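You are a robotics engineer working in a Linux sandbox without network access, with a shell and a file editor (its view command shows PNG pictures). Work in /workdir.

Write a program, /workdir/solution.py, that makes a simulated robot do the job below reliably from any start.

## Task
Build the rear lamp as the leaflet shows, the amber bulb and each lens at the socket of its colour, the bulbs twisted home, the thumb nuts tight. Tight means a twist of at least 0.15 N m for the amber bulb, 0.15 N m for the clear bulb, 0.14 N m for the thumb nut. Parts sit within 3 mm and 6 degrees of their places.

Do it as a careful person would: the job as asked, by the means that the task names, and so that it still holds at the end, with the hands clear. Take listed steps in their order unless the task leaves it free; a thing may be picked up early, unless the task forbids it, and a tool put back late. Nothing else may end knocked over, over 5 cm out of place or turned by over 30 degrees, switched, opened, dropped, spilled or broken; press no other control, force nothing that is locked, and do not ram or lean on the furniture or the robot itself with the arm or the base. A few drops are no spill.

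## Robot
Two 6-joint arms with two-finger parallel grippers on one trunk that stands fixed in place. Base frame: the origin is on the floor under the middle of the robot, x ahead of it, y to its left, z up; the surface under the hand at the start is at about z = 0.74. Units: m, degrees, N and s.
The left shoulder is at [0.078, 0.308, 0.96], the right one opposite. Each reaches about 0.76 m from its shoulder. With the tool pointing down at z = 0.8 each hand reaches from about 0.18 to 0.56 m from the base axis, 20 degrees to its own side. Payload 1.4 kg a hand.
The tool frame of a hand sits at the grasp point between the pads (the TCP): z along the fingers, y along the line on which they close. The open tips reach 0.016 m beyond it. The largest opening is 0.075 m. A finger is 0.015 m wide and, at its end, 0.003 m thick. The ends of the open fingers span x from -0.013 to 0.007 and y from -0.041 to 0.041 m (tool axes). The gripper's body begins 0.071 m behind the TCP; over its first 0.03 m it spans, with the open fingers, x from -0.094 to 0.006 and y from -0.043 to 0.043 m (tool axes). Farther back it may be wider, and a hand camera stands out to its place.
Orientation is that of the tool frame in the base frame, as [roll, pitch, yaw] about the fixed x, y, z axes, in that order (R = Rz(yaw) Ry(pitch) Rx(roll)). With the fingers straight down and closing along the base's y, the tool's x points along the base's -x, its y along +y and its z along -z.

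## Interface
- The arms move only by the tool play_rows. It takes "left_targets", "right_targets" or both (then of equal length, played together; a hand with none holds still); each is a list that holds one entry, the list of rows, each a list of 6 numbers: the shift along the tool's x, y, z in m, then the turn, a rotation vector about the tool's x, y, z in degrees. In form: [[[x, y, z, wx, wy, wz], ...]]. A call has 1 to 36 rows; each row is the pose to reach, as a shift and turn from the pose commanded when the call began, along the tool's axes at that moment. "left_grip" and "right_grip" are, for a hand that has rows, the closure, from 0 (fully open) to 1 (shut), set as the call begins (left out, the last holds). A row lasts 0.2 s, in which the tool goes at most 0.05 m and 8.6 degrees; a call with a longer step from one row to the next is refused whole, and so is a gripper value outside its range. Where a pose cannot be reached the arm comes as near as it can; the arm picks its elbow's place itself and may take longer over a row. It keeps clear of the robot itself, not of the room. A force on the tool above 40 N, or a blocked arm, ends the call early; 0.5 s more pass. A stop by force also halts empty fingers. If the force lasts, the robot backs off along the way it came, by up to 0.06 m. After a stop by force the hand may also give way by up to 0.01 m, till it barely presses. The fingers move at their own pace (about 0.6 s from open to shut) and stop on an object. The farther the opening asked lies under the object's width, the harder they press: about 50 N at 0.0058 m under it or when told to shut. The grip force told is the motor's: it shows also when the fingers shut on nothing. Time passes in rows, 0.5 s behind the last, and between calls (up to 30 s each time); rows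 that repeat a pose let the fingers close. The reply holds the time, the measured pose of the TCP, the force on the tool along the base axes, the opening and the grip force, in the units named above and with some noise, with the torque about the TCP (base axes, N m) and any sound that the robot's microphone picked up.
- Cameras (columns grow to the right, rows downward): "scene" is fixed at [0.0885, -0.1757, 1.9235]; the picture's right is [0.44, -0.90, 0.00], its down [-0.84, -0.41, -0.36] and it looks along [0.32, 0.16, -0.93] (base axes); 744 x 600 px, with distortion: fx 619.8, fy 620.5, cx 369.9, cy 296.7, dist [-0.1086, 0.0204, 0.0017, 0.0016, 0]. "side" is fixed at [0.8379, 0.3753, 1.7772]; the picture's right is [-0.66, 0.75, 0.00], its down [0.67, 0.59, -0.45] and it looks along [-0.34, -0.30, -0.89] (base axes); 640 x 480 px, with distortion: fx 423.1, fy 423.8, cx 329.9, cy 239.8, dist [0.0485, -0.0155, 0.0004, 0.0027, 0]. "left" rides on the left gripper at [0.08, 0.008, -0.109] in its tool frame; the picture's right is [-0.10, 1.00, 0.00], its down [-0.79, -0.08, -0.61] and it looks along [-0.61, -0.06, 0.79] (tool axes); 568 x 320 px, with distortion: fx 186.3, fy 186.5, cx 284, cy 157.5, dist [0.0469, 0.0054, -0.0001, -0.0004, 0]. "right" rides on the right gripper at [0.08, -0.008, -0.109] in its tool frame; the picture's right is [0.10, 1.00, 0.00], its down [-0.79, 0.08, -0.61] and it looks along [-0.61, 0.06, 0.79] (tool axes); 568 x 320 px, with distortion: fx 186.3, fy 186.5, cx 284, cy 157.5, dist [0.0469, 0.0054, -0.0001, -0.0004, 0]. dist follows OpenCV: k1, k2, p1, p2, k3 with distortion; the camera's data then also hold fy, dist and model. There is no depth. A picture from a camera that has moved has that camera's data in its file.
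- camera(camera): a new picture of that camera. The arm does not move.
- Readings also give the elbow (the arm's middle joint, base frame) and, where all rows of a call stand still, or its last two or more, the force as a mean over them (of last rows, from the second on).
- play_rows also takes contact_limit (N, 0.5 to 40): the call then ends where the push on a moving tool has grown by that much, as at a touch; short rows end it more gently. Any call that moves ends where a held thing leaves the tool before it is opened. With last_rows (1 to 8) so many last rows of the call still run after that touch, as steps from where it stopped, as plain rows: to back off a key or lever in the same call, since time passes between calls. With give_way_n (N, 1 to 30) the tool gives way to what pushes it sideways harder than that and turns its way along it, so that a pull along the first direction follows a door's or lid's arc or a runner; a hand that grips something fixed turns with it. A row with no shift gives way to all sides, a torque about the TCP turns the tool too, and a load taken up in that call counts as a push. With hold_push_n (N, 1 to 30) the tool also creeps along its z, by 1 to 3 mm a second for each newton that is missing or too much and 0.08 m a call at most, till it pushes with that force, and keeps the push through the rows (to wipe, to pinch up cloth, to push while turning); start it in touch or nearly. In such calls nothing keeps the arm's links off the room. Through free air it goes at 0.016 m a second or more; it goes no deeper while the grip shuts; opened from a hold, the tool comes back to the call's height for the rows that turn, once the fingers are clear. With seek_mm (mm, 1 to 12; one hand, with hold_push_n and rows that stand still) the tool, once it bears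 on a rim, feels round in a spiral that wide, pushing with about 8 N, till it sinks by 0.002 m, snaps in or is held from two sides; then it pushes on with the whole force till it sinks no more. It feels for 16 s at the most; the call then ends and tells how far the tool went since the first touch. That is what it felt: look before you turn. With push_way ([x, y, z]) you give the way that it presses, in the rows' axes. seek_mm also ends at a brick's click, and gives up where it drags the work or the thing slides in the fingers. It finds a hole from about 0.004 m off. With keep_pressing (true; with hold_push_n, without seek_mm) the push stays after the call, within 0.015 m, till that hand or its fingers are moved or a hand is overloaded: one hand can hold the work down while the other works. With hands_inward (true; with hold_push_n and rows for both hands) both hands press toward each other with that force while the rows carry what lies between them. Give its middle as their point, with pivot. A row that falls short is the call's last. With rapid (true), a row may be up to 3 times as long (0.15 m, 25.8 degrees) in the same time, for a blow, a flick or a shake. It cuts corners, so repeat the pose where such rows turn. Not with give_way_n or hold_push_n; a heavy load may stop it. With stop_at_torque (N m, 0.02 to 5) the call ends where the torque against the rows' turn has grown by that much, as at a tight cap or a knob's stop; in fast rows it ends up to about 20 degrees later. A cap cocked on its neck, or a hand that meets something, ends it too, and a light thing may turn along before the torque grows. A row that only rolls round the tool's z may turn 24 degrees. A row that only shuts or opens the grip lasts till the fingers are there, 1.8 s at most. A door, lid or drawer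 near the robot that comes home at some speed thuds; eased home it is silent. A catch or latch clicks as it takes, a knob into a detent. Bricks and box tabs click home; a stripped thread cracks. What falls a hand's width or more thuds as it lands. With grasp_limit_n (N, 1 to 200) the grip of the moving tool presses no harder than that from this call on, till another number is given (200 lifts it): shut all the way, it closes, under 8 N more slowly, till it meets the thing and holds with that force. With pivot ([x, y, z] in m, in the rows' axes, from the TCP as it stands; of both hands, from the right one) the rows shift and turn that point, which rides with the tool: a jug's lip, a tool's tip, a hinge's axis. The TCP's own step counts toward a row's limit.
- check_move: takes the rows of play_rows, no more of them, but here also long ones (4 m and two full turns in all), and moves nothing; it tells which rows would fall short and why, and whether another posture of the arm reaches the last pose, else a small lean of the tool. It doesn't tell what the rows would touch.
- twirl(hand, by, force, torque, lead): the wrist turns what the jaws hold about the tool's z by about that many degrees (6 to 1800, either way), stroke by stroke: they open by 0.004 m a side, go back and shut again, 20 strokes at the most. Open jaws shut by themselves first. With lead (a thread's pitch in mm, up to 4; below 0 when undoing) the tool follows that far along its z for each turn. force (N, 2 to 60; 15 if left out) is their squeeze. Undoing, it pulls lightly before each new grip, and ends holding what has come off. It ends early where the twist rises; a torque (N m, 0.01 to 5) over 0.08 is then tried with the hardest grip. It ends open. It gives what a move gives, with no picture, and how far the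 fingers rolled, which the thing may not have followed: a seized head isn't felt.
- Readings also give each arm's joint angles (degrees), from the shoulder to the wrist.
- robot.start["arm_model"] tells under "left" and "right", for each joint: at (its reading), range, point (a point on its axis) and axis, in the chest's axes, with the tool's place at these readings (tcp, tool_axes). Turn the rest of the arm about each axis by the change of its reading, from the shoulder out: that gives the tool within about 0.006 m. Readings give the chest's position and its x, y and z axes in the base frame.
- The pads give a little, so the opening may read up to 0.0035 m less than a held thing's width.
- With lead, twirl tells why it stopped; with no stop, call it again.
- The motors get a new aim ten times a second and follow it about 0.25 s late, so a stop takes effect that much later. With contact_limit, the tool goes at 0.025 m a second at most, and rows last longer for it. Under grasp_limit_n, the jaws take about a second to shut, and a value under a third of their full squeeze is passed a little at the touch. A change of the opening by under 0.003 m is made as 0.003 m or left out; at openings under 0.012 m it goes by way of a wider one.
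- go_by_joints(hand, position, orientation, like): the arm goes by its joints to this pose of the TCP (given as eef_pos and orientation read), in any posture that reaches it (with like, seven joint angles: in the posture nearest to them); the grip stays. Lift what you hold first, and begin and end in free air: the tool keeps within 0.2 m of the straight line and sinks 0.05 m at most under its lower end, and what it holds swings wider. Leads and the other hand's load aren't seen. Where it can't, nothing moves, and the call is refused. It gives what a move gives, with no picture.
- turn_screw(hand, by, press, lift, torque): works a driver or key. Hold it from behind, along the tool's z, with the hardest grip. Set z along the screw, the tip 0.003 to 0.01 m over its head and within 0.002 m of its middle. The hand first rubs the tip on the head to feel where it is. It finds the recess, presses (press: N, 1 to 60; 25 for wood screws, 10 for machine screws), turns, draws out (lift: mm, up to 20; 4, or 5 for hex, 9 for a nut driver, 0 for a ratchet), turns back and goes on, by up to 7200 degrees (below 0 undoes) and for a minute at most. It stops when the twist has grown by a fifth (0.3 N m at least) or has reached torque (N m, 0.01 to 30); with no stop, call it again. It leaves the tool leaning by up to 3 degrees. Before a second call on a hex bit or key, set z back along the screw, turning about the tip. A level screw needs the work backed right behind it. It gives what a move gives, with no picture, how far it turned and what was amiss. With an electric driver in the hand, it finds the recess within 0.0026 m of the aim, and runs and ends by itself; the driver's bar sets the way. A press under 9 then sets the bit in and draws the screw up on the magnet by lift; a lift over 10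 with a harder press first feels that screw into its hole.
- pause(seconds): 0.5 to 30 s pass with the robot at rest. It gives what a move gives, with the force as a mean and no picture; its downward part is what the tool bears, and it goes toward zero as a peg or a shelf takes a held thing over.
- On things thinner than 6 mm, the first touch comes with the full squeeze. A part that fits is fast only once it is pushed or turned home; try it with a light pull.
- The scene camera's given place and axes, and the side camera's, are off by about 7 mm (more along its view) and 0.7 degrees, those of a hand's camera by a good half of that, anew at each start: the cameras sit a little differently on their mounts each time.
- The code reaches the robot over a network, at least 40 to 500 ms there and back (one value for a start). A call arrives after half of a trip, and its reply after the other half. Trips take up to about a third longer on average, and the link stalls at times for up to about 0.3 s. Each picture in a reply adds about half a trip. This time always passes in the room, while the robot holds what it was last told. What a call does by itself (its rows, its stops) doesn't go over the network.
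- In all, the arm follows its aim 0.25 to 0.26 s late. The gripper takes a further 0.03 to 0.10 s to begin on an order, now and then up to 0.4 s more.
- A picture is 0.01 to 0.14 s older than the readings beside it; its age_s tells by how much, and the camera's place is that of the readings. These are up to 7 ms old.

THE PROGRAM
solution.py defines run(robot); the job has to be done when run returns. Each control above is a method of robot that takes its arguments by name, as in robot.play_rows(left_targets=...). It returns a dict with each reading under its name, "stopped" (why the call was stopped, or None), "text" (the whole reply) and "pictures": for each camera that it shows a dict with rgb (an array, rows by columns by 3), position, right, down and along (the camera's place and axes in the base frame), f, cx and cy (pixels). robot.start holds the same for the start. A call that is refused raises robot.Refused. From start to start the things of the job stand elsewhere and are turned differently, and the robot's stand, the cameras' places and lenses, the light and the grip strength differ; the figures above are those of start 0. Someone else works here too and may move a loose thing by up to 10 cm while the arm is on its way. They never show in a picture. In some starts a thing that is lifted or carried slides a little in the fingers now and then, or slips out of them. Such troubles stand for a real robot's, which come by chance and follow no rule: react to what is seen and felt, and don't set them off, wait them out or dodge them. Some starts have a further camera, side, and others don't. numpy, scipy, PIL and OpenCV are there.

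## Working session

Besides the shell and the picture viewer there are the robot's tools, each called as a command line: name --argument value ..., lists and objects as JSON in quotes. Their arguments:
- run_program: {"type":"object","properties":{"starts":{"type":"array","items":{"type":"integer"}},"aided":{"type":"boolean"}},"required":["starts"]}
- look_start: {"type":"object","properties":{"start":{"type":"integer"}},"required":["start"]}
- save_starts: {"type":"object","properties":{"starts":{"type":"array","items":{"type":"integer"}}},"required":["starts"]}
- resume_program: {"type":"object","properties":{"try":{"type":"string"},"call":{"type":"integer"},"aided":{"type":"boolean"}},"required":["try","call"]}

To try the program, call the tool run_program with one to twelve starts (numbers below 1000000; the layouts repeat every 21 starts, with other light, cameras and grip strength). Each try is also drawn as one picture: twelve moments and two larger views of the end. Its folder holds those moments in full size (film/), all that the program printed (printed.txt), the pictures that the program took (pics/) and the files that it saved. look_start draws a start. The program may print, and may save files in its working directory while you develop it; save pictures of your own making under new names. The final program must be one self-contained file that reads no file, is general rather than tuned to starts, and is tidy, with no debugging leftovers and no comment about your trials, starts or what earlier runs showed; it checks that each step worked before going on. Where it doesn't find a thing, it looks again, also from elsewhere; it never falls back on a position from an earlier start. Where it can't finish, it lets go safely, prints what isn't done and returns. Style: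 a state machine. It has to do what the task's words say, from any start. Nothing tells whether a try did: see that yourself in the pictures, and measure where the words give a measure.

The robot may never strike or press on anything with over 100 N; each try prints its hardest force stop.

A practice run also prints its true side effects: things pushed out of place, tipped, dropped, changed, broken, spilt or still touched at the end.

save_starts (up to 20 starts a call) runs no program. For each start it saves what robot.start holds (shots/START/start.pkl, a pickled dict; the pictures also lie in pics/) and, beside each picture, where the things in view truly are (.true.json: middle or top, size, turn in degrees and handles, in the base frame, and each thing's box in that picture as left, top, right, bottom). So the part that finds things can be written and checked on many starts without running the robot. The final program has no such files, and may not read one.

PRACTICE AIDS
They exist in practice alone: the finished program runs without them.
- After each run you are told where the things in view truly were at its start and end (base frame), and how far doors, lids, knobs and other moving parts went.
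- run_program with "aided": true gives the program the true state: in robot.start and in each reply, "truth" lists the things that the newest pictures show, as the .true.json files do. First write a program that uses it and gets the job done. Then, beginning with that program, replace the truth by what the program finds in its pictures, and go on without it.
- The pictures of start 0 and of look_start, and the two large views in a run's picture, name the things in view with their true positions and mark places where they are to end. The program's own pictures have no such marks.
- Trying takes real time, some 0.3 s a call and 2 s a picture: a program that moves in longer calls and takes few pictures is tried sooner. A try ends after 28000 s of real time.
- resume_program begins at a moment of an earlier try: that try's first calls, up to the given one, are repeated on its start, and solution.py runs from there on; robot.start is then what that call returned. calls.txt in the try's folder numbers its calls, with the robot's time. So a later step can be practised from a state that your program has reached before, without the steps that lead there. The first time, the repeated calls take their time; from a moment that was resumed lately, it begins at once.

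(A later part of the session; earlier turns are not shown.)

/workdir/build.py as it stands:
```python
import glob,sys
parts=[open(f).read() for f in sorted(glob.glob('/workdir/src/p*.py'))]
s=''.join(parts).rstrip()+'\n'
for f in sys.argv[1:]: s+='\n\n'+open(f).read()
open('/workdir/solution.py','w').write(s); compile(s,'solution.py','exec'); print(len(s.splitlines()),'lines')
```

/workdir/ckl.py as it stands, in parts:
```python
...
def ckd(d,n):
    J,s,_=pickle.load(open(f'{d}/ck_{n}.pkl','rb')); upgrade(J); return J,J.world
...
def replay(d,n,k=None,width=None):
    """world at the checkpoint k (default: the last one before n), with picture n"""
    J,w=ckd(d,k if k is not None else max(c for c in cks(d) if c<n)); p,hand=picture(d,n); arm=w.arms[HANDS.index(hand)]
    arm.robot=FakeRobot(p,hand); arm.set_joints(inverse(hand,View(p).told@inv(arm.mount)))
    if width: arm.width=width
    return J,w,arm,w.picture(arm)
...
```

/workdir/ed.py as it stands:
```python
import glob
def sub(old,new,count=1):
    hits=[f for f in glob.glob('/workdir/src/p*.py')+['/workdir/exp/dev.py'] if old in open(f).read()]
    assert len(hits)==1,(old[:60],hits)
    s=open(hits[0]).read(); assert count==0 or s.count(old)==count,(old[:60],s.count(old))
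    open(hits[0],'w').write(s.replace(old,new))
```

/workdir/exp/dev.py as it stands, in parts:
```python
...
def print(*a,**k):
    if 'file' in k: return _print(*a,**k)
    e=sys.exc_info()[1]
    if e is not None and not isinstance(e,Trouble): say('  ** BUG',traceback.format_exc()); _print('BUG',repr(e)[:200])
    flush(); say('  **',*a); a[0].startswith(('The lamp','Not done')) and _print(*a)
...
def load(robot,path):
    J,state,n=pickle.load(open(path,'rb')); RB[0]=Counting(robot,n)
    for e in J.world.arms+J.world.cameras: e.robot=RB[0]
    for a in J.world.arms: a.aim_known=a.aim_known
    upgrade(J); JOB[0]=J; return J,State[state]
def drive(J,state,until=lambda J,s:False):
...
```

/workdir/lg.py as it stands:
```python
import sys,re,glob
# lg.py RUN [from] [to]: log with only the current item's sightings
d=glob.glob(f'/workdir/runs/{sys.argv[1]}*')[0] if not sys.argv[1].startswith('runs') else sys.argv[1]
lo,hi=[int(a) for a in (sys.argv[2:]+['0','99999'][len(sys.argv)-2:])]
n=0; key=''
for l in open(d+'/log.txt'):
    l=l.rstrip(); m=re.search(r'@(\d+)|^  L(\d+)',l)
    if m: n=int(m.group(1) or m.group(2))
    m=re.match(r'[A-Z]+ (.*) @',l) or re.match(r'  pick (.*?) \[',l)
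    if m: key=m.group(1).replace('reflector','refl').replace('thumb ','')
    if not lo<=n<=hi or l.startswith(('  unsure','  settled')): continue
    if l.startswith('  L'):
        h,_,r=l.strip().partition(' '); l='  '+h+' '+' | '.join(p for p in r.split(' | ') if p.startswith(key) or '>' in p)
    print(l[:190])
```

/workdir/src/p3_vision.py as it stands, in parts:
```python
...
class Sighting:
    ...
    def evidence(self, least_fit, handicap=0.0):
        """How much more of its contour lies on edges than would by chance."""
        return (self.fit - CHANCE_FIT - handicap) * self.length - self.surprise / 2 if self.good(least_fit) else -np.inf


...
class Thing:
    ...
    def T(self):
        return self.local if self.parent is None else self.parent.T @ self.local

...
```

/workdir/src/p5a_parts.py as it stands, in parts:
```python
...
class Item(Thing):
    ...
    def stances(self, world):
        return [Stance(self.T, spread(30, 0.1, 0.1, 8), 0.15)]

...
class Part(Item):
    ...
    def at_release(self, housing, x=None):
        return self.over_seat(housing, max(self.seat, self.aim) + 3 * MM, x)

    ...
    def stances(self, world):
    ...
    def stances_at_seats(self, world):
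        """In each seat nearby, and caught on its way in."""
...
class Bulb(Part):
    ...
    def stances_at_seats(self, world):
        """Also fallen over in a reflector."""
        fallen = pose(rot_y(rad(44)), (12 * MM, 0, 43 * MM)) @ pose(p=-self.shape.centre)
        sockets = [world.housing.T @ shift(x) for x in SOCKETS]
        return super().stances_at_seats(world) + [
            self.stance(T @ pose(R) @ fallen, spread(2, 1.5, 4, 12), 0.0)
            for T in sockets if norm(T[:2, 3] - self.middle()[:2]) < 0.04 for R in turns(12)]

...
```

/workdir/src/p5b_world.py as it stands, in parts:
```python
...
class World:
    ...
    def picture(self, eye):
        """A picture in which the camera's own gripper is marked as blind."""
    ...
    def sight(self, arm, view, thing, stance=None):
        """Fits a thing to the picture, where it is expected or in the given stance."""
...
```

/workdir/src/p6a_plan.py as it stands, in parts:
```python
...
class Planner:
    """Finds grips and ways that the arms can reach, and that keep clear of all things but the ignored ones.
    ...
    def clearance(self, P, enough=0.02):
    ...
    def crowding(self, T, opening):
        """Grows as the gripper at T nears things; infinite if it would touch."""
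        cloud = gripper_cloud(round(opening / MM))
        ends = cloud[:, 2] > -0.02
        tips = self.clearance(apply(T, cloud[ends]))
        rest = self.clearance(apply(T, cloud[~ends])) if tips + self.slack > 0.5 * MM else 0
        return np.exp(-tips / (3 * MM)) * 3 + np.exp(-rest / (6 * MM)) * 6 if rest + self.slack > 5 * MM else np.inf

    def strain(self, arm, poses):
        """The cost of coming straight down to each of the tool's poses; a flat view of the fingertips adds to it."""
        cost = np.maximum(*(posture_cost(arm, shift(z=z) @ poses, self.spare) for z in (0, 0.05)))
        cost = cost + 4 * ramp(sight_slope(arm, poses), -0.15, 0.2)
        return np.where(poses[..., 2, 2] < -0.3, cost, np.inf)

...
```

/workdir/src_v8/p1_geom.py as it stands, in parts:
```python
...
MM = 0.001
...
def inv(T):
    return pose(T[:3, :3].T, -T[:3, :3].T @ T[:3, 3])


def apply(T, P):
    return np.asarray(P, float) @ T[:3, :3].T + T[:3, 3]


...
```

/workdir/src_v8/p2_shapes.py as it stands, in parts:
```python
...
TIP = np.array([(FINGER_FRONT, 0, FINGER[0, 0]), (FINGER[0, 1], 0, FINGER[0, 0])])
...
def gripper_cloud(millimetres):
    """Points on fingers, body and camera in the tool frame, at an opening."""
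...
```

resume_program --try "runs/070_start20" --call 119 --aided true

```text
start 20: the program ran to its end; ended at 395 s after 51 calls; force stops 0; side effects: none; picture: runs/082_start20/film.png
truly, at the start (base frame, m): lamp housing middle [0.472, -0.044, 0.764], turned -88.0 degrees; reflector bowl middle [0.715, 0.013, 0.756], turned -91.0 degrees; amber lens middle [0.527, -0.492, 0.759], turned 176.0 degrees; reflector bowl middle [0.586, 0.097, 0.756], turned 7.0 degrees; red lens middle [0.581, -0.182, 0.759], turned 3.0 degrees; reflector bowl middle [0.63, -0.066, 0.756], turned -108.0 degrees; clear lens middle [0.516, -0.37, 0.759], turned -9.0 degrees; blue seal middle [0.679, 0.323, 0.758], turned -92.0 degrees; chrome bezel middle [0.686, -0.306, 0.76], turned -85.0 degrees; amber bulb middle [0.427, 0.236, 0.751], turned 82.0 degrees; clear bulb middle [0.41, 0.149, 0.751], turned -180.0 degrees; clear bulb middle [0.513, 0.424, 0.751], turned -131.0 degrees; thumb nut middle [0.503, -0.287, 0.747], turned -81.0 degrees; thumb nut middle [0.447, -0.339, 0.747], turned 154.0 degrees; bulb block middle [0.483, 0.276, 0.748], turned -90.0 degrees; reflector block middle [0.578, 0.306, 0.747], turned -90.0 degrees
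truly, at the end (base frame, m): lamp housing middle [0.472, -0.044, 0.764], turned -88.0 degrees; reflector bowl middle [0.468, -0.117, 0.764], turned -54.0 degrees; amber lens middle [0.527, -0.492, 0.759], turned 176.0 degrees; reflector bowl middle [0.463, 0.03, 0.764], turned -10.0 degrees; red lens middle [0.581, -0.182, 0.759], turned 3.0 degrees; reflector bowl middle [0.466, -0.044, 0.764], turned -112.0 degrees; clear lens middle [0.516, -0.37, 0.759], turned -9.0 degrees; blue seal middle [0.679, 0.323, 0.758], turned -92.0 degrees; chrome bezel middle [0.686, -0.306, 0.76], turned -85.0 degrees; amber bulb middle [0.427, 0.236, 0.751], turned 82.0 degrees; clear bulb middle [0.41, 0.149, 0.751], turned -180.0 degrees; clear bulb middle [0.513, 0.424, 0.751], turned -131.0 degrees; thumb nut middle [0.503, -0.287, 0.747], turned -81.0 degrees; thumb nut middle [0.447, -0.339, 0.747], turned 154.0 degrees; bezel rest middle [0.686, -0.306, 0.748], turned -85.0 degrees; bulb block middle [0.483, 0.276, 0.748], turned -90.0 degrees
setbacks 4
```

```bash
cd /workdir && python3 lg.py runs/082_start20 | cut -c1-220 | head -80
```

```text
RECOVER reflector @119 t0
SURVEY reflector @121 t277
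INSPECT housing @121 t277
  L125 housing 0.95/428w9e[-2,2,0]
INSPECT reflector @125 t292
  L127 refl 0.54~0.55/157w5e[-3,5,0]
HAUL reflector @127 t296
FETCH reflector @127 t296
  pick reflector [712.1  17.8 755.7] right cost 14.4 lean 60 pitch 60 WALL -> [582. -74. 740.]
  L130 refl 0.65~0.64/172w6e[-3,5,0]
  L132 refl 0.50~0.58/121w4e[-3,5,0]
  shut 0.4 52.0 z41
  L139 refl 0.59~0.62/76w5e[0,7,2]t4/6
  L141 refl? 0.35>0.69/78w6e[-1,6,-1]t7/0
  release reflector off [0.  0.  1.4] tilt 0.2 F [-5.5 -0.9  2.4]
  L145 refl 0.63~0.64/193w4e[-2,4,0]
FETCH reflector @145 t339
  pick reflector [583.2 -73.6 756. ] right cost 2.7 lean 25 pitch 25 -> [ 467.  -114.2  751.5]
  L147 refl 0.77~0.79/235w7e[-1,4,0]
  L149 refl 0.67~0.68/232w5e[-2,4,0]
  shut 52.5 51.9 z39
  L155 refl 0.68/158w6e[-3,5,2]t1/2
FIT reflector @155 t365
  L157 refl 0.70/161w7e[-3,3,1]t1/1
  L159 refl 0.68/161w5e[-4,3,1]t1/0
  release reflector off [-0.2 -0.8  2.5] tilt 0.1 F [-1.4  0.   3.6]
CHECK reflector @167 t391
  seated 0.76 d1.6 [-0.5 -0.2  0.8] t1
  astray 0.77 d2.4 [-0.4 -0.7  1.7] t1
  L170 refl 0.76~0.77/239w7e[-3,3,1]
END CHOOSE calls 170 t 394.8 real 70 cpu 23 setbacks 4
```

```bash
cd /workdir && grep -h " press \| press$" runs/079*/trace.txt | sed 's/.* w //' | awk '$1<3{print $1}' | sort -n | uniq -c; grep  "^13[5-9]\|^14[0-4]" runs/082_start20/trace.txt | sed 's/inH.* w / w /' | cut -c1-170
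```

```text
    124 0.0
135 r settle pick_up tcp [704.1 -10.   39.7]  w 42.0 0.1 [-6.6 -3.8  2.3] 0.07
136 r shut pick_up tcp [705.1  -9.6  41. ]  w 0.4 52.2 [4.6 2.  0.3] 0.04
137 r shut pick_up tcp [705.4  -9.8  41. ]  w 0.4 52.0 [5.7 2.3 0.2] 0.01
138 r glide rise tcp [705.2  -9.6  86.2]  w 0.4 51.9 [-1.   1.3 -3. ] -0.01
140 r travel go tcp [593.1 -97.2  78.8]  w 0.4 52.1 [-0.8  0.4  2.5] -0.07
142 r glide set_down tcp [596.4 -96.8  42.5]  w 0.4 52.2 [-5.5 -0.9  2.4] -0.05
143 r open let_go tcp [596.4 -96.7  42.5]  w 68.3 0.1 [ 0.4  0.9 -0.5] -0.02
144 r glide rise tcp [596.7 -96.6  90. ]  w 68.3 0.0 [-0.8  1.  -3.4] -0.02
```

```bash
cd /workdir && python3 - <<'E'
from ed import sub
sub("42 * MM, (0.3 * MM, 12 * MM)","42 * MM, (0.15 * MM, 12 * MM)")
E
cat > exp/y.py <<'E'
def run(robot):
    J,state=load(robot,CK)
    s0=J.setbacks
    drive(J,state,lambda J,s:all(r.status==4 for r in J.world.bulbs) or J.setbacks>s0+3)
CK='/workdir/runs/079_start78/ck_241.pkl'
E
python3 build.py exp/dev.py exp/y.py; python3 lg.py runs/079_start78 235 275 | cut -c1-200
```

```text
2905 lines
  L241 clear bulb 0.78/59e[-7,5,-1]t82/82
FIT clear bulb @241 t496
  L243 clear bulb 0.64/58e[-4,9,5]t0/2
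  L245 clear bulb 0.62/58e[-3,8,5]t2/1
  stir [ 0.8 -0.2  3.5] [-0.6  2.   5. ]
  stir [ 1.2 -0.1  3.6] [-0.5  0.9 -1.4]
  L254 clear bulb 0.60/58e[-2,8,5]
  stir [ 2.8 -0.3  3.3] [-2.7  2.2  6.3]
  stir [ 3.  -0.4  3.5] [ 0.   1.9 -0.5]
  L265 clear bulb 0.66/59e[-2,8,6]t1/1
  stir [ 0.3 -1.4 11. ] [-3.3  5.8  8.4]
  stir [-0.1 -0.7 10.3] [-3.6  3.3  2.8]
  stir [0.9 1.9 4.3] [-2.5  0.9 -0.8]
  stir [0.1 0.7 3.7] [-0.2  2.5 -1.9]
  ** fit: the clear bulb does not go in
RECOVER clear bulb @273 t571
  shut 23.8 27.0 z67
```

resume_program --try "runs/079_start78" --call 241 --aided true

```text
start 78: the program ran to its end; ended at 638 s after 74 calls; force stops 0; side effects: none; picture: runs/083_start78/film.png
truly, at the start (base frame, m): lamp housing middle [0.463, 0.107, 0.764], turned 117.0 degrees; reflector bowl middle [0.513, 0.578, 0.76], turned -85.0 degrees; amber lens middle [0.484, -0.357, 0.759], turned -118.0 degrees; reflector bowl middle [0.486, 0.442, 0.76], turned -107.0 degrees; red lens middle [0.478, -0.131, 0.759], turned -121.0 degrees; reflector bowl middle [0.661, 0.042, 0.756], turned -123.0 degrees; clear lens middle [0.538, -0.251, 0.759], turned 165.0 degrees; blue seal middle [0.668, 0.393, 0.758], turned -102.0 degrees; chrome bezel middle [0.671, -0.201, 0.76], turned -94.0 degrees; amber bulb middle [0.433, 0.376, 0.769], turned -90.0 degrees; clear bulb middle [0.373, 0.369, 0.751], turned -29.0 degrees; clear bulb middle [0.383, 0.451, 0.751], turned 48.0 degrees; thumb nut middle [0.396, -0.113, 0.747], turned -129.0 degrees; thumb nut middle [0.384, -0.16, 0.747], turned 89.0 degrees; bulb block middle [0.433, 0.376, 0.748], turned -90.0 degrees; reflector block middle [0.538, 0.439, 0.747], turned -95.0 degrees
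truly, at the end (base frame, m): lamp housing middle [0.416, 0.072, 0.764], turned 92.0 degrees; reflector bowl middle [0.423, 0.072, 0.764], turned -123.0 degrees; amber lens middle [0.484, -0.357, 0.759], turned -118.0 degrees; reflector bowl middle [0.42, 0.146, 0.764], turned 147.0 degrees; red lens middle [0.478, -0.131, 0.759], turned -121.0 degrees; reflector bowl middle [0.427, -0.002, 0.764], turned -161.0 degrees; clear lens middle [0.538, -0.251, 0.759], turned 165.0 degrees; blue seal middle [0.668, 0.393, 0.758], turned -102.0 degrees; chrome bezel middle [0.671, -0.201, 0.76], turned -94.0 degrees; amber bulb middle [0.426, -0.002, 0.777], turned 132.0 degrees; clear bulb middle [0.42, 0.146, 0.777], turned -14.0 degrees; clear bulb middle [0.423, 0.072, 0.777], turned 108.0 degrees; thumb nut middle [0.396, -0.113, 0.747], turned -129.0 degrees; thumb nut middle [0.384, -0.16, 0.747], turned 89.0 degrees; bulb block middle [0.433, 0.376, 0.748], turned -90.0 degrees; bezel rest middle [0.671, -0.201, 0.748], turned -94.0 degrees
setbacks 0
```

```bash
cd /workdir && python3 lg.py runs/083_start78 | cut -c1-220 | head -60
```

```text
FIT clear bulb @241 t0
  L243 clear bulb 0.64/58w6e[-4,9,4]
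  L245 clear bulb 0.66/58w6e[-2,8,5]t1/1
  stir [ 1.2 -1.6  9.8] [-3.6  4.3  7.8]
  stir [ 1.6 -0.   5.9] [-1.4  1.  -0.5]
  stir [ 1.3 -0.2  2.9] [ 0.3  2.7 -0.5]
  release clear bulb off [ 0.4 -0.   5. ] tilt 0.5 F [-3.9  2.1  6.6]
TURN clear bulb @255 t532
  turn clear bulb left 0 87 -133
  L258 
  L260 
  shut 23.6 55.1 z61
  torque 2 4 4 5 15 21 17 45 w 23.6 turned 94
FETCH clear bulb @272 t554
  pick clear bulb [381.1 460.5 751.2] left cost 5.5 lean 32 pitch 50 -> [420.4  77.7 756.5]
  L275 clear bulb 0.64~0.57/84w5e[-2,9,0]t82/83
  L277 clear bulb 0.67~0.68/88w6e[-2,9,0]t82/83
  shut 23.8 26.4 z22
  L282 clear bulb 0.72/60w6e[-4,9,1]t82/81
FIT clear bulb @282 t572
  L285 clear bulb 0.75/60w6e[-3,9,0]t2/1
  L287 clear bulb 0.74/60w6e[-3,9,-1]t2/0
  stir [1.6 0.8 3.9] [-1.6  0.7  3.1]
  release clear bulb off [-0.3 -0.7 -0.5] tilt 0.2 F [-0.9  3.3  3.6]
TURN clear bulb @298 t613
  turn clear bulb left 0 78 -142
  L301 
  L303 
  shut 23.8 54.9 z58
  torque 5 3 3 10 18 19 20 50 w 23.6 turned 94
END CHOOSE calls 315 t 638.0 real 70 cpu 7 setbacks 0
```

```bash
cd /workdir && cat ckl.py; python3 lg.py runs/079_start50 45 60 | cut -c1-200;  python3 lg.py runs/079_start50 150 180 | cut -c1-200; grep -n -B12 -A6 "no way to bring" runs/079_start50/log.txt runs/079_start59/log.txt | cut -c1-190
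```

```text
import pickle,sys,types,glob
src=''.join(open(f).read() for f in sorted(glob.glob('/workdir/src/p*.py')))
sol=types.ModuleType('sol'); sys.modules['sol']=sol; exec(compile(src,'src','exec'),sol.__dict__); globals().update({k:v for k,v in sol.__dict__.items() if k[0]!='_'})
np.set_printoptions(precision=1,suppress=True,linewidth=200)
def ck(run,n):
    J,s,_=pickle.load(open(glob.glob(f'/workdir/runs/{run:03d}_*')[0]+f'/ck_{n}.pkl','rb')); return J,J.world

import json,re,os
def rdir(run,start): return glob.glob(f'/workdir/runs/{run:03d}_start{start}')[0]
def cks(d): return sorted(int(re.search(r'ck_(\d+)',f).group(1)) for f in glob.glob(d+'/ck_*.pkl'))
def ckd(d,n):
    J,s,_=pickle.load(open(f'{d}/ck_{n}.pkl','rb')); upgrade(J); return J,J.world
class FakeRobot:
    def __init__(s,pic,hand): s.pic,s.hand=pic,hand
    def camera(s,camera): return {'pictures':{camera:s.pic}}
def picture(d,n):
    cams=[int(l.split()[0]) for l in open(d+'/calls.txt') if l.strip().endswith('camera')]
    fs=sorted((f for f in glob.glob(d+'/pics/*.png') if not os.path.basename(f).startswith('000')),key=lambda f:int(os.path.basename(f).split('_')[0]))
    f=fs[cams.index(n)-len(cams)]; p=json.load(open(f[:-4]+'.json')); p['rgb']=cv2.imread(f)[...,::-1]
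    return p,os.path.basename(f)[:-4].split('_')[1]
def replay(d,n,k=None,width=None):
    """world at the checkpoint k (default: the last one before n), with picture n"""
    J,w=ckd(d,k if k is not None else max(c for c in cks(d) if c<n)); p,hand=picture(d,n); arm=w.arms[HANDS.index(hand)]
    arm.robot=FakeRobot(p,hand); arm.set_joints(inverse(hand,View(p).told@inv(arm.mount)))
    if width: arm.width=width
    return J,w,arm,w.picture(arm)
def draw(view,sets,k=3,crop=None):
    im=cv2.resize((255*(view.rgb[...,::-1]/255.)**0.75).astype(np.uint8),None,fx=k,fy=k,interpolation=cv2.INTER_CUBIC)
    for pts,col in sets:
        for u in pts: cv2.circle(im,tuple(np.round((u+0.5)*k-0.5).astype(int)),1,col,-1)
    return im if crop is None else im[crop[1]*k:crop[3]*k,crop[0]*k:crop[2]*k]
def hits(w,view,thing,T):
    own=w.housing.fitted if thing is w.housing else []
    c=Contour(view,thing.features(),T,[p for t in w.things(thing,*own) for p in t.placed()]); m,f=c.match(view,2.)
    return c,m,f

_d=open('/workdir/exp/dev.py').read(); exec(_d[_d.index('def upgrade'):_d.index('def load(')])
  L47 clear bulb 0.70~0.73/77e[0,1,0]t82/82
INSPECT amber bulb @47 t99
  L49 amber bulb 0.87~0.88/54e[1,2,0]t82/82
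INSPECT reflector @49 t104
  L51 refl 0.67~0.68/271e[0,3,0] | refl? 0.25>0.65/61e[69,33,0]
INSPECT reflector @51 t109
  L53 refl? 0.44/275e[-2,2,0] | refl 0.28>0.75/72e[75,36,21]t0/56
INSPECT clear bulb @53 t119
  L55 clear bulb? 0.29>0.46/78e[80,-66,-18]t0/82
  L57 clear bulb 0.34>0.63/67e[77,-56,-18]t0/82
INSPECT seal @57 t139
  L59 seal 0.99/523e[0,-2,0]
INSPECT reflector @59 t148
CHECK reflector @152 t358
  seated 0.85 d0.6 [-0.3 -0.3 -0.3] t1
  astray 0.84 d2.0 [-0.6 -1.3 -1.1] t1
  L155 refl 0.85~0.84/193e[0,-3,0]
FETCH reflector @155 t361
  pick reflector [408.5 368.4 776.7] left cost 3.0 lean 13 pitch 45 -> [373.6 521.6 743.1]
  L158 refl? 0.30>0.63/59e[-72,68,13]t0/56
  L160 refl? 0.27>0.65/54e[-71,68,13]t0/56
  ** fetch: the reflector is not where it was
RECOVER reflector @161 t392
SURVEY reflector @162 t393
INSPECT reflector @162 t393
  L164 refl 0.33>0.72/63e[-52,74,-3]t0/65
FETCH reflector @164 t396
  pick reflector [427.8 374.4 761.1] left cost 4.2 lean 10 pitch 55 -> [373.6 521.6 743.1]
  L167 refl? 0.37>0.56/70e[-52,74,-3]t0/65
  L169 refl? 0.27>0.50/143e[-52,74,-3]t0/65
  ** fetch: the reflector is not where it was
RECOVER reflector @170 t434
SURVEY reflector @171 t435
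INSPECT reflector @171 t435
  L173 refl? 0.39>0.66/64e[-52,74,-3]t0/65
  L175 refl? 0.44>0.61/61e[-52,74,-3]t0/65
  L177 refl 0.72~0.57/59e[-54,74,-3]t0/64
FETCH reflector @177 t459
  pick reflector [425.6 374.4 761.1] left cost 4.3 lean 9 pitch 55 -> [373.6 521.6 743.1]
runs/079_start50/log.txt-134-SURVEY reflector @201 t559
runs/079_start50/log.txt-135-  survey scene [ 284. -616.  576.] leaflet  | reflector block  | bulb block  | reflector e[0,-6,-8]
runs/079_start50/log.txt-136-INSPECT reflector @203 t564
runs/079_start50/log.txt-137-  L206 housing 0.79/108e[0,-4,0] | seal 0.99/431e[-1,-3,0] | refl 0.57~0.65/201e[0,-6,-8]
runs/079_start50/log.txt-138-FETCH reflector @206 t571
runs/079_start50/log.txt-139-  pick reflector [480.2 294.4 755.9] left cost 1.9 lean 10 pitch 10 -> [373.7 -64.3 751.3]
runs/079_start50/log.txt-140-  L209 seal 0.98/326e[-1,-3,0] | refl 0.48~0.67/203e[-1,-5,-8]
runs/079_start50/log.txt-141-  L211 seal 0.97/312e[-1,-3,0] | refl 0.49~0.72/219e[-2,-5,-8]
runs/079_start50/log.txt-142-  settled [ 0.4 -0.4  0.5] 0
runs/079_start50/log.txt-143-  shut 51.8 53.3 z38
runs/079_start50/log.txt-144-  L216 refl 0.43>0.71/194e[1,-3,0]t1/2
runs/079_start50/log.txt-145-FIT reflector @216 t606
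runs/079_start50/log.txt:146:  ** fit: there is no way to bring the reflector to its seat
runs/079_start50/log.txt-147-RECOVER reflector @216 t606
runs/079_start50/log.txt-148-  shut 51.8 54.4 z86
runs/079_start50/log.txt-149-  L219 seal 0.75/263e[-1,-3,0] | refl 0.72/195e[-1,-3,-1]t1/2
runs/079_start50/log.txt-150-FIT reflector @219 t610
runs/079_start50/log.txt:151:  ** fit: there is no way to bring the reflector to its seat
runs/079_start50/log.txt-152-RECOVER reflector @219 t610
runs/079_start50/log.txt-153-  shut 51.8 53.6 z134
runs/079_start50/log.txt-154-  L221 seal 0.75/262e[-1,-3,0] | refl 0.68/195e[-1,-3,-1]t1/2
runs/079_start50/log.txt-155-  L223 seal 0.97/361e[-1,-3,0] | refl 0.70/197e[-1,-3,-1]t2/0
runs/079_start50/log.txt-156-  release reflector off [0.  0.  0.2] tilt 0.2 F [ 0.8 -0.1  5. ]
runs/079_start50/log.txt-157-  L227 seal 0.97/366e[0,-3,0] | refl 0.72~0.72/255e[-2,-3,0]
--
runs/079_start59/log.txt-49-  shut 5.4 21.3 z51
runs/079_start59/log.txt-50-INSPECT housing @87 t194
runs/079_start59/log.txt-51-  L90 housing 0.98/241e[2,-4,0]
runs/079_start59/log.txt-52-HAUL reflector @90 t198
runs/079_start59/log.txt-53-FETCH reflector @90 t198
runs/079_start59/log.txt-54-  pick reflector [478.9 262.7 764.2] left cost 1.8 lean 0 pitch 0 -> [394.4  35.4 751. ]
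runs/079_start59/log.txt-55-  L95 seal 1.00/221e[2,-4,0] | refl 0.63/239e[2,-4,0] | nut? 0.43/54e[34,736,0] | refl 0.79~0.80/266e[3,-4,0]
runs/079_start59/log.txt-56-  L97 seal 1.00/214e[2,-4,0] | refl? 0.49/182e[2,-5,0] | refl 0.77~0.79/290e[2,-4,0]
runs/079_start59/log.txt-57-  settled [0.3 0.1 0.8] 0
runs/079_start59/log.txt-58-  shut 52.0 50.9 z41
runs/079_start59/log.txt-59-  L102 refl 0.67/212e[1,-4,1]t1/1
runs/079_start59/log.txt-60-FIT reflector @102 t237
runs/079_start59/log.txt:61:  ** fit: there is no way to bring the reflector to its seat
runs/079_start59/log.txt-62-RECOVER reflector @102 t237
runs/079_start59/log.txt-63-  shut 52.0 51.1 z88
runs/079_start59/log.txt-64-  L105 seal 0.80/189e[2,-4,0] | refl? 0.54/260e[2,-4,0] | refl 0.68/213e[3,-4,0]t1/0
runs/079_start59/log.txt-65-FIT reflector @105 t240
runs/079_start59/log.txt:66:  ** fit: there is no way to bring the reflector to its seat
runs/079_start59/log.txt-67-RECOVER reflector @105 t240
runs/079_start59/log.txt-68-  shut 52.0 50.5 z134
runs/079_start59/log.txt-69-  L107 seal 0.80/189e[2,-4,0] | refl? 0.56/259e[2,-4,0] | refl 0.71/213e[3,-4,0]t1/1
runs/079_start59/log.txt-70-  L109 refl? 0.58/333e[2,-4,0] | nut? 0.21/34e[34,736,0] | refl 0.82/213e[2,-4,0]t2/1
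runs/079_start59/log.txt-71-  release reflector off [0.  0.  1.5] tilt 0.6 F [-0.1  0.1  3.9]
runs/079_start59/log.txt-72-  L113 refl? 0.55/321e[3,-4,0] | nut? 0.33/34e[35,737,0] | refl 0.73~0.73/274e[3,-4,0]
```

```bash
cd /workdir && cat > t39.py <<'E'
from ckl import *
for d,n in (('runs/079_start59',102),('runs/079_start50',216)):
    J,w=ckd(d,n); arm=J.hands.arm; p=arm.held
    goal=p.at_release(w.housing); tool=inv(p.local); pl=Planner(w,p,lenient=True)
    poses=goal@p.spins@tool
    s=pl.strain(arm,poses); print(d,'strain',s); print('crowd',np.array([pl.crowding(T,p.release) for T in poses]))
    print('tips',np.array([pl.clearance(apply(T,(c:=gripper_cloud(round(p.release/MM)))[c[:,2]>-0.02]))*1e3 for T in poses]))
    print('local',p.local[:3,3]*1e3, 'lowest tip over part foot', (apply(poses[0],TIP)[:,2].min()-goal[2,3])*1e3, goal[:3,3]*1e3, w.housing.T[:3,3]*1e3)
for n in (53,164,177):
    J,w,arm,view=replay('runs/079_start50',n)
    p=J.item
    st=p.stances(w)+p.stances_at_seats(w)
    r=sorted(((w.sight(arm,view,p,s),s) for s in st),key=lambda e:-e[0].evidence(p.least_fit,e[1].handicap))[:3]
    print(n,[(round(s.fit,2),round(s.worst_fit,2),round(s.length),round(s.evidence(p.least_fit,t.handicap))) for s,t in r])
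E
python3 t39.py
```

```text
runs/079_start59 strain [1.5 inf inf inf inf inf inf inf inf inf inf inf inf 2.4 0.6 0.1 0.1 0.1 0.1 0.  0.  0.  0.  0.1 0.1 0.1 0.1 0.  0.  0.  0.  0.  0.1 0.1 0.1 0.2]
crowd [inf inf inf inf inf inf inf inf inf inf inf inf inf inf inf inf inf inf inf inf inf inf inf inf inf inf inf inf inf inf inf inf inf inf inf inf]
tips [-3.1 -3.1 -3.1 -3.1 -3.1 -3.1 -3.1 -3.1 -3.1 -3.1 -3.1 -3.1 -3.1 -3.1 -3.1 -3.1 -3.1 -3.1 -3.1 -3.1 -3.1 -3.1 -3.1 -3.1 -3.1 -3.1 -3.1 -3.1 -3.1 -3.1 -3.1 -3.1 -3.1 -3.1 -3.1 -3.1]
local [-2.7 -0.2 32.1] lowest tip over part foot 16.00745089957978 [394.4  35.4 751. ] [377.5 -36.6 740. ]
runs/079_start50 strain [0.6 2.5 inf inf inf inf inf inf inf inf inf inf inf inf inf 1.  0.2 0.1 0.1 0.1 0.  0.  0.  0.  0.  0.  0.  0.  0.  0.  0.  0.  0.1 0.1 0.1 0.1]
crowd [inf inf inf inf inf inf inf inf inf inf inf inf inf inf inf inf inf inf inf inf inf inf inf inf inf inf inf inf inf inf inf inf inf inf inf inf]
tips [-5.3 -5.3 -5.3 -5.3 -5.3 -5.3 -5.3 -5.3 -5.3 -5.3 -5.3 -5.3 -5.3 -5.3 -5.3 -5.3 -5.3 -5.3 -5.3 -5.3 -5.3 -5.3 -5.3 -5.3 -5.3 -5.3 -5.3 -5.3 -5.3 -5.3 -5.3 -5.3 -5.3 -5.3 -5.3 -5.3]
local [-0.5 -0.3 30.9] lowest tip over part foot 13.821528406660178 [372.9 -63.9 751.3] [414.2  -2.5 740.3]
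53 [(np.float64(0.73), np.float64(0.46), 71, 21), (np.float64(0.69), np.float64(0.22), 60, 14), (np.float64(0.72), np.float64(0.4), 61, 14)]Traceback (most recent call last):
  File "/workdir/t39.py", line 14, in <module>
    print(n,[(round(s.fit,2),round(s.worst_fit,2),round(s.length),round(s.evidence(p.least_fit,t.handicap))) for s,t in r])
                                                                  ~~~~~^^^^^^^^^^^^^^^^^^^^^^^^^^^^^^^^^^^^
OverflowError: cannot convert float infinity to integer
```

```bash
cd /workdir && grep "^9[5-9]\|^10[0-2]" runs/079_start59/trace.txt | sed 's/inH.* w / w /' | cut -c1-150; python3 - <<'E'
from ed import sub
sub('''    """A pose fitted to a picture. fit is the share of the visible contour that lies on edges, worst_fit that share
    for the edges of its worst direction, and surprise the square of how far the pose lies from the expected one,
    in standard deviations."""

    def __init__(self, T, information=None, fit=0.0, worst_fit=0.0, length=0.0, surprise=0.0):
        self.T, self.information, self.length, self.surprise = T, information, length, surprise
        self.fit, self.worst_fit = fit, worst_fit
''','''    """A pose fitted to a picture. fit is the share of the visible contour that lies on edges, and surprise the square
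    of how far the pose lies from the expected one, in standard deviations."""

    def __init__(self, T, information=None, fit=0.0, length=0.0, surprise=0.0):
        self.T, self.information, self.fit, self.length, self.surprise = T, information, fit, length, surprise
''')
sub('''    facing = np.cos(np.arctan2(*contour.normal.T) - np.arange(12)[:, None] * np.pi / 12) ** 4
    worst_fit = (facing @ hits / (facing @ contour.weight + 1e-9)).min()
''','')
sub("hits.sum() / length, worst_fit, length,","hits.sum() / length, length,")
sub("w{e[0].worst_fit*10:.0f}","")
E
diff <(cat src_v8/p5a_parts.py) src/p5a_parts.py; python3 build.py exp/dev.py
```

```text
96 l glide pick_up tcp [480.5 263.4  69.9]  w 68.0 0.2 [0.5 0.2 2.1] -0.05
98 l glide pick_up tcp [479.6 262.8  46.4]  w 68.0 0.1 [-2.3  0.2  2.7] -0.04
99 l shut pick_up tcp [477.4 263.   41.3]  w 52.0 50.8 [ 1.9 -0.1 -1. ] 0.0
100 l shut pick_up tcp [477.4 263.   41.3]  w 52.0 50.9 [-0.3  0.1 -0.4] -0.01
101 l glide rise tcp [475.8 262.9  86.7]  w 52.0 50.8 [-0.2 -0.3 -3.6] 0.05
19,20c19,21
< # A way to hold a part: the tool's pose in the part's frame.
< Grip = collections.namedtuple("Grip", "tool cost")
---
> # A way to hold a part: the tool's pose in the part's frame. A grip by a thin wall only serves to move it nearer.
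> Grip = collections.namedtuple("Grip", "tool cost by_wall", defaults=[False])
> WALL_OPENING, WALL_WIDTHS = 42 * MM, (0.15 * MM, 12 * MM)
43c44,45
<     return [Grip(flip @ tool, cost) for tool, cost in grips_over(height, range(-55, 56, 5), lambda p: 1 + (p / 40) ** 2)]
---
>     grips = grips_over(height, range(-55, 56, 5), lambda p: 1 + (p / 40) ** 2)
>     return [Grip(flip @ grip.tool, grip.cost) for grip in grips]
232,234c234,237
<     # The last grips are higher and flatter, for when it stands at the end of an arm's reach.
<     usual_grips = (grips_over(21.5 * MM, range(-45, 61, 5), lambda p: (p / 30) ** 2)
<                    + grips_over(25 * MM, range(59, 64), lambda p: 4.5))
---
>     # Flat grips reach past its middle, lest it squirt away. At the end of an arm's reach it is taken by its wall.
>     usual_grips = [Grip(pinch_above((5 * MM * ramp(p, 38, 60), 0, 21.5 * MM), p), (p / 30) ** 2) for p in range(-45, 61, 5)]
>     usual_grips += [Grip(pinch_above(np.array([-short, side, 25]) * MM, p), 4 + short / 4, True)
>                     for p, short in ((54, 3), (57, 5), (60, 7), (61.5, 9), (63, 11)) for side in (22, -22)]
2894 lines
```

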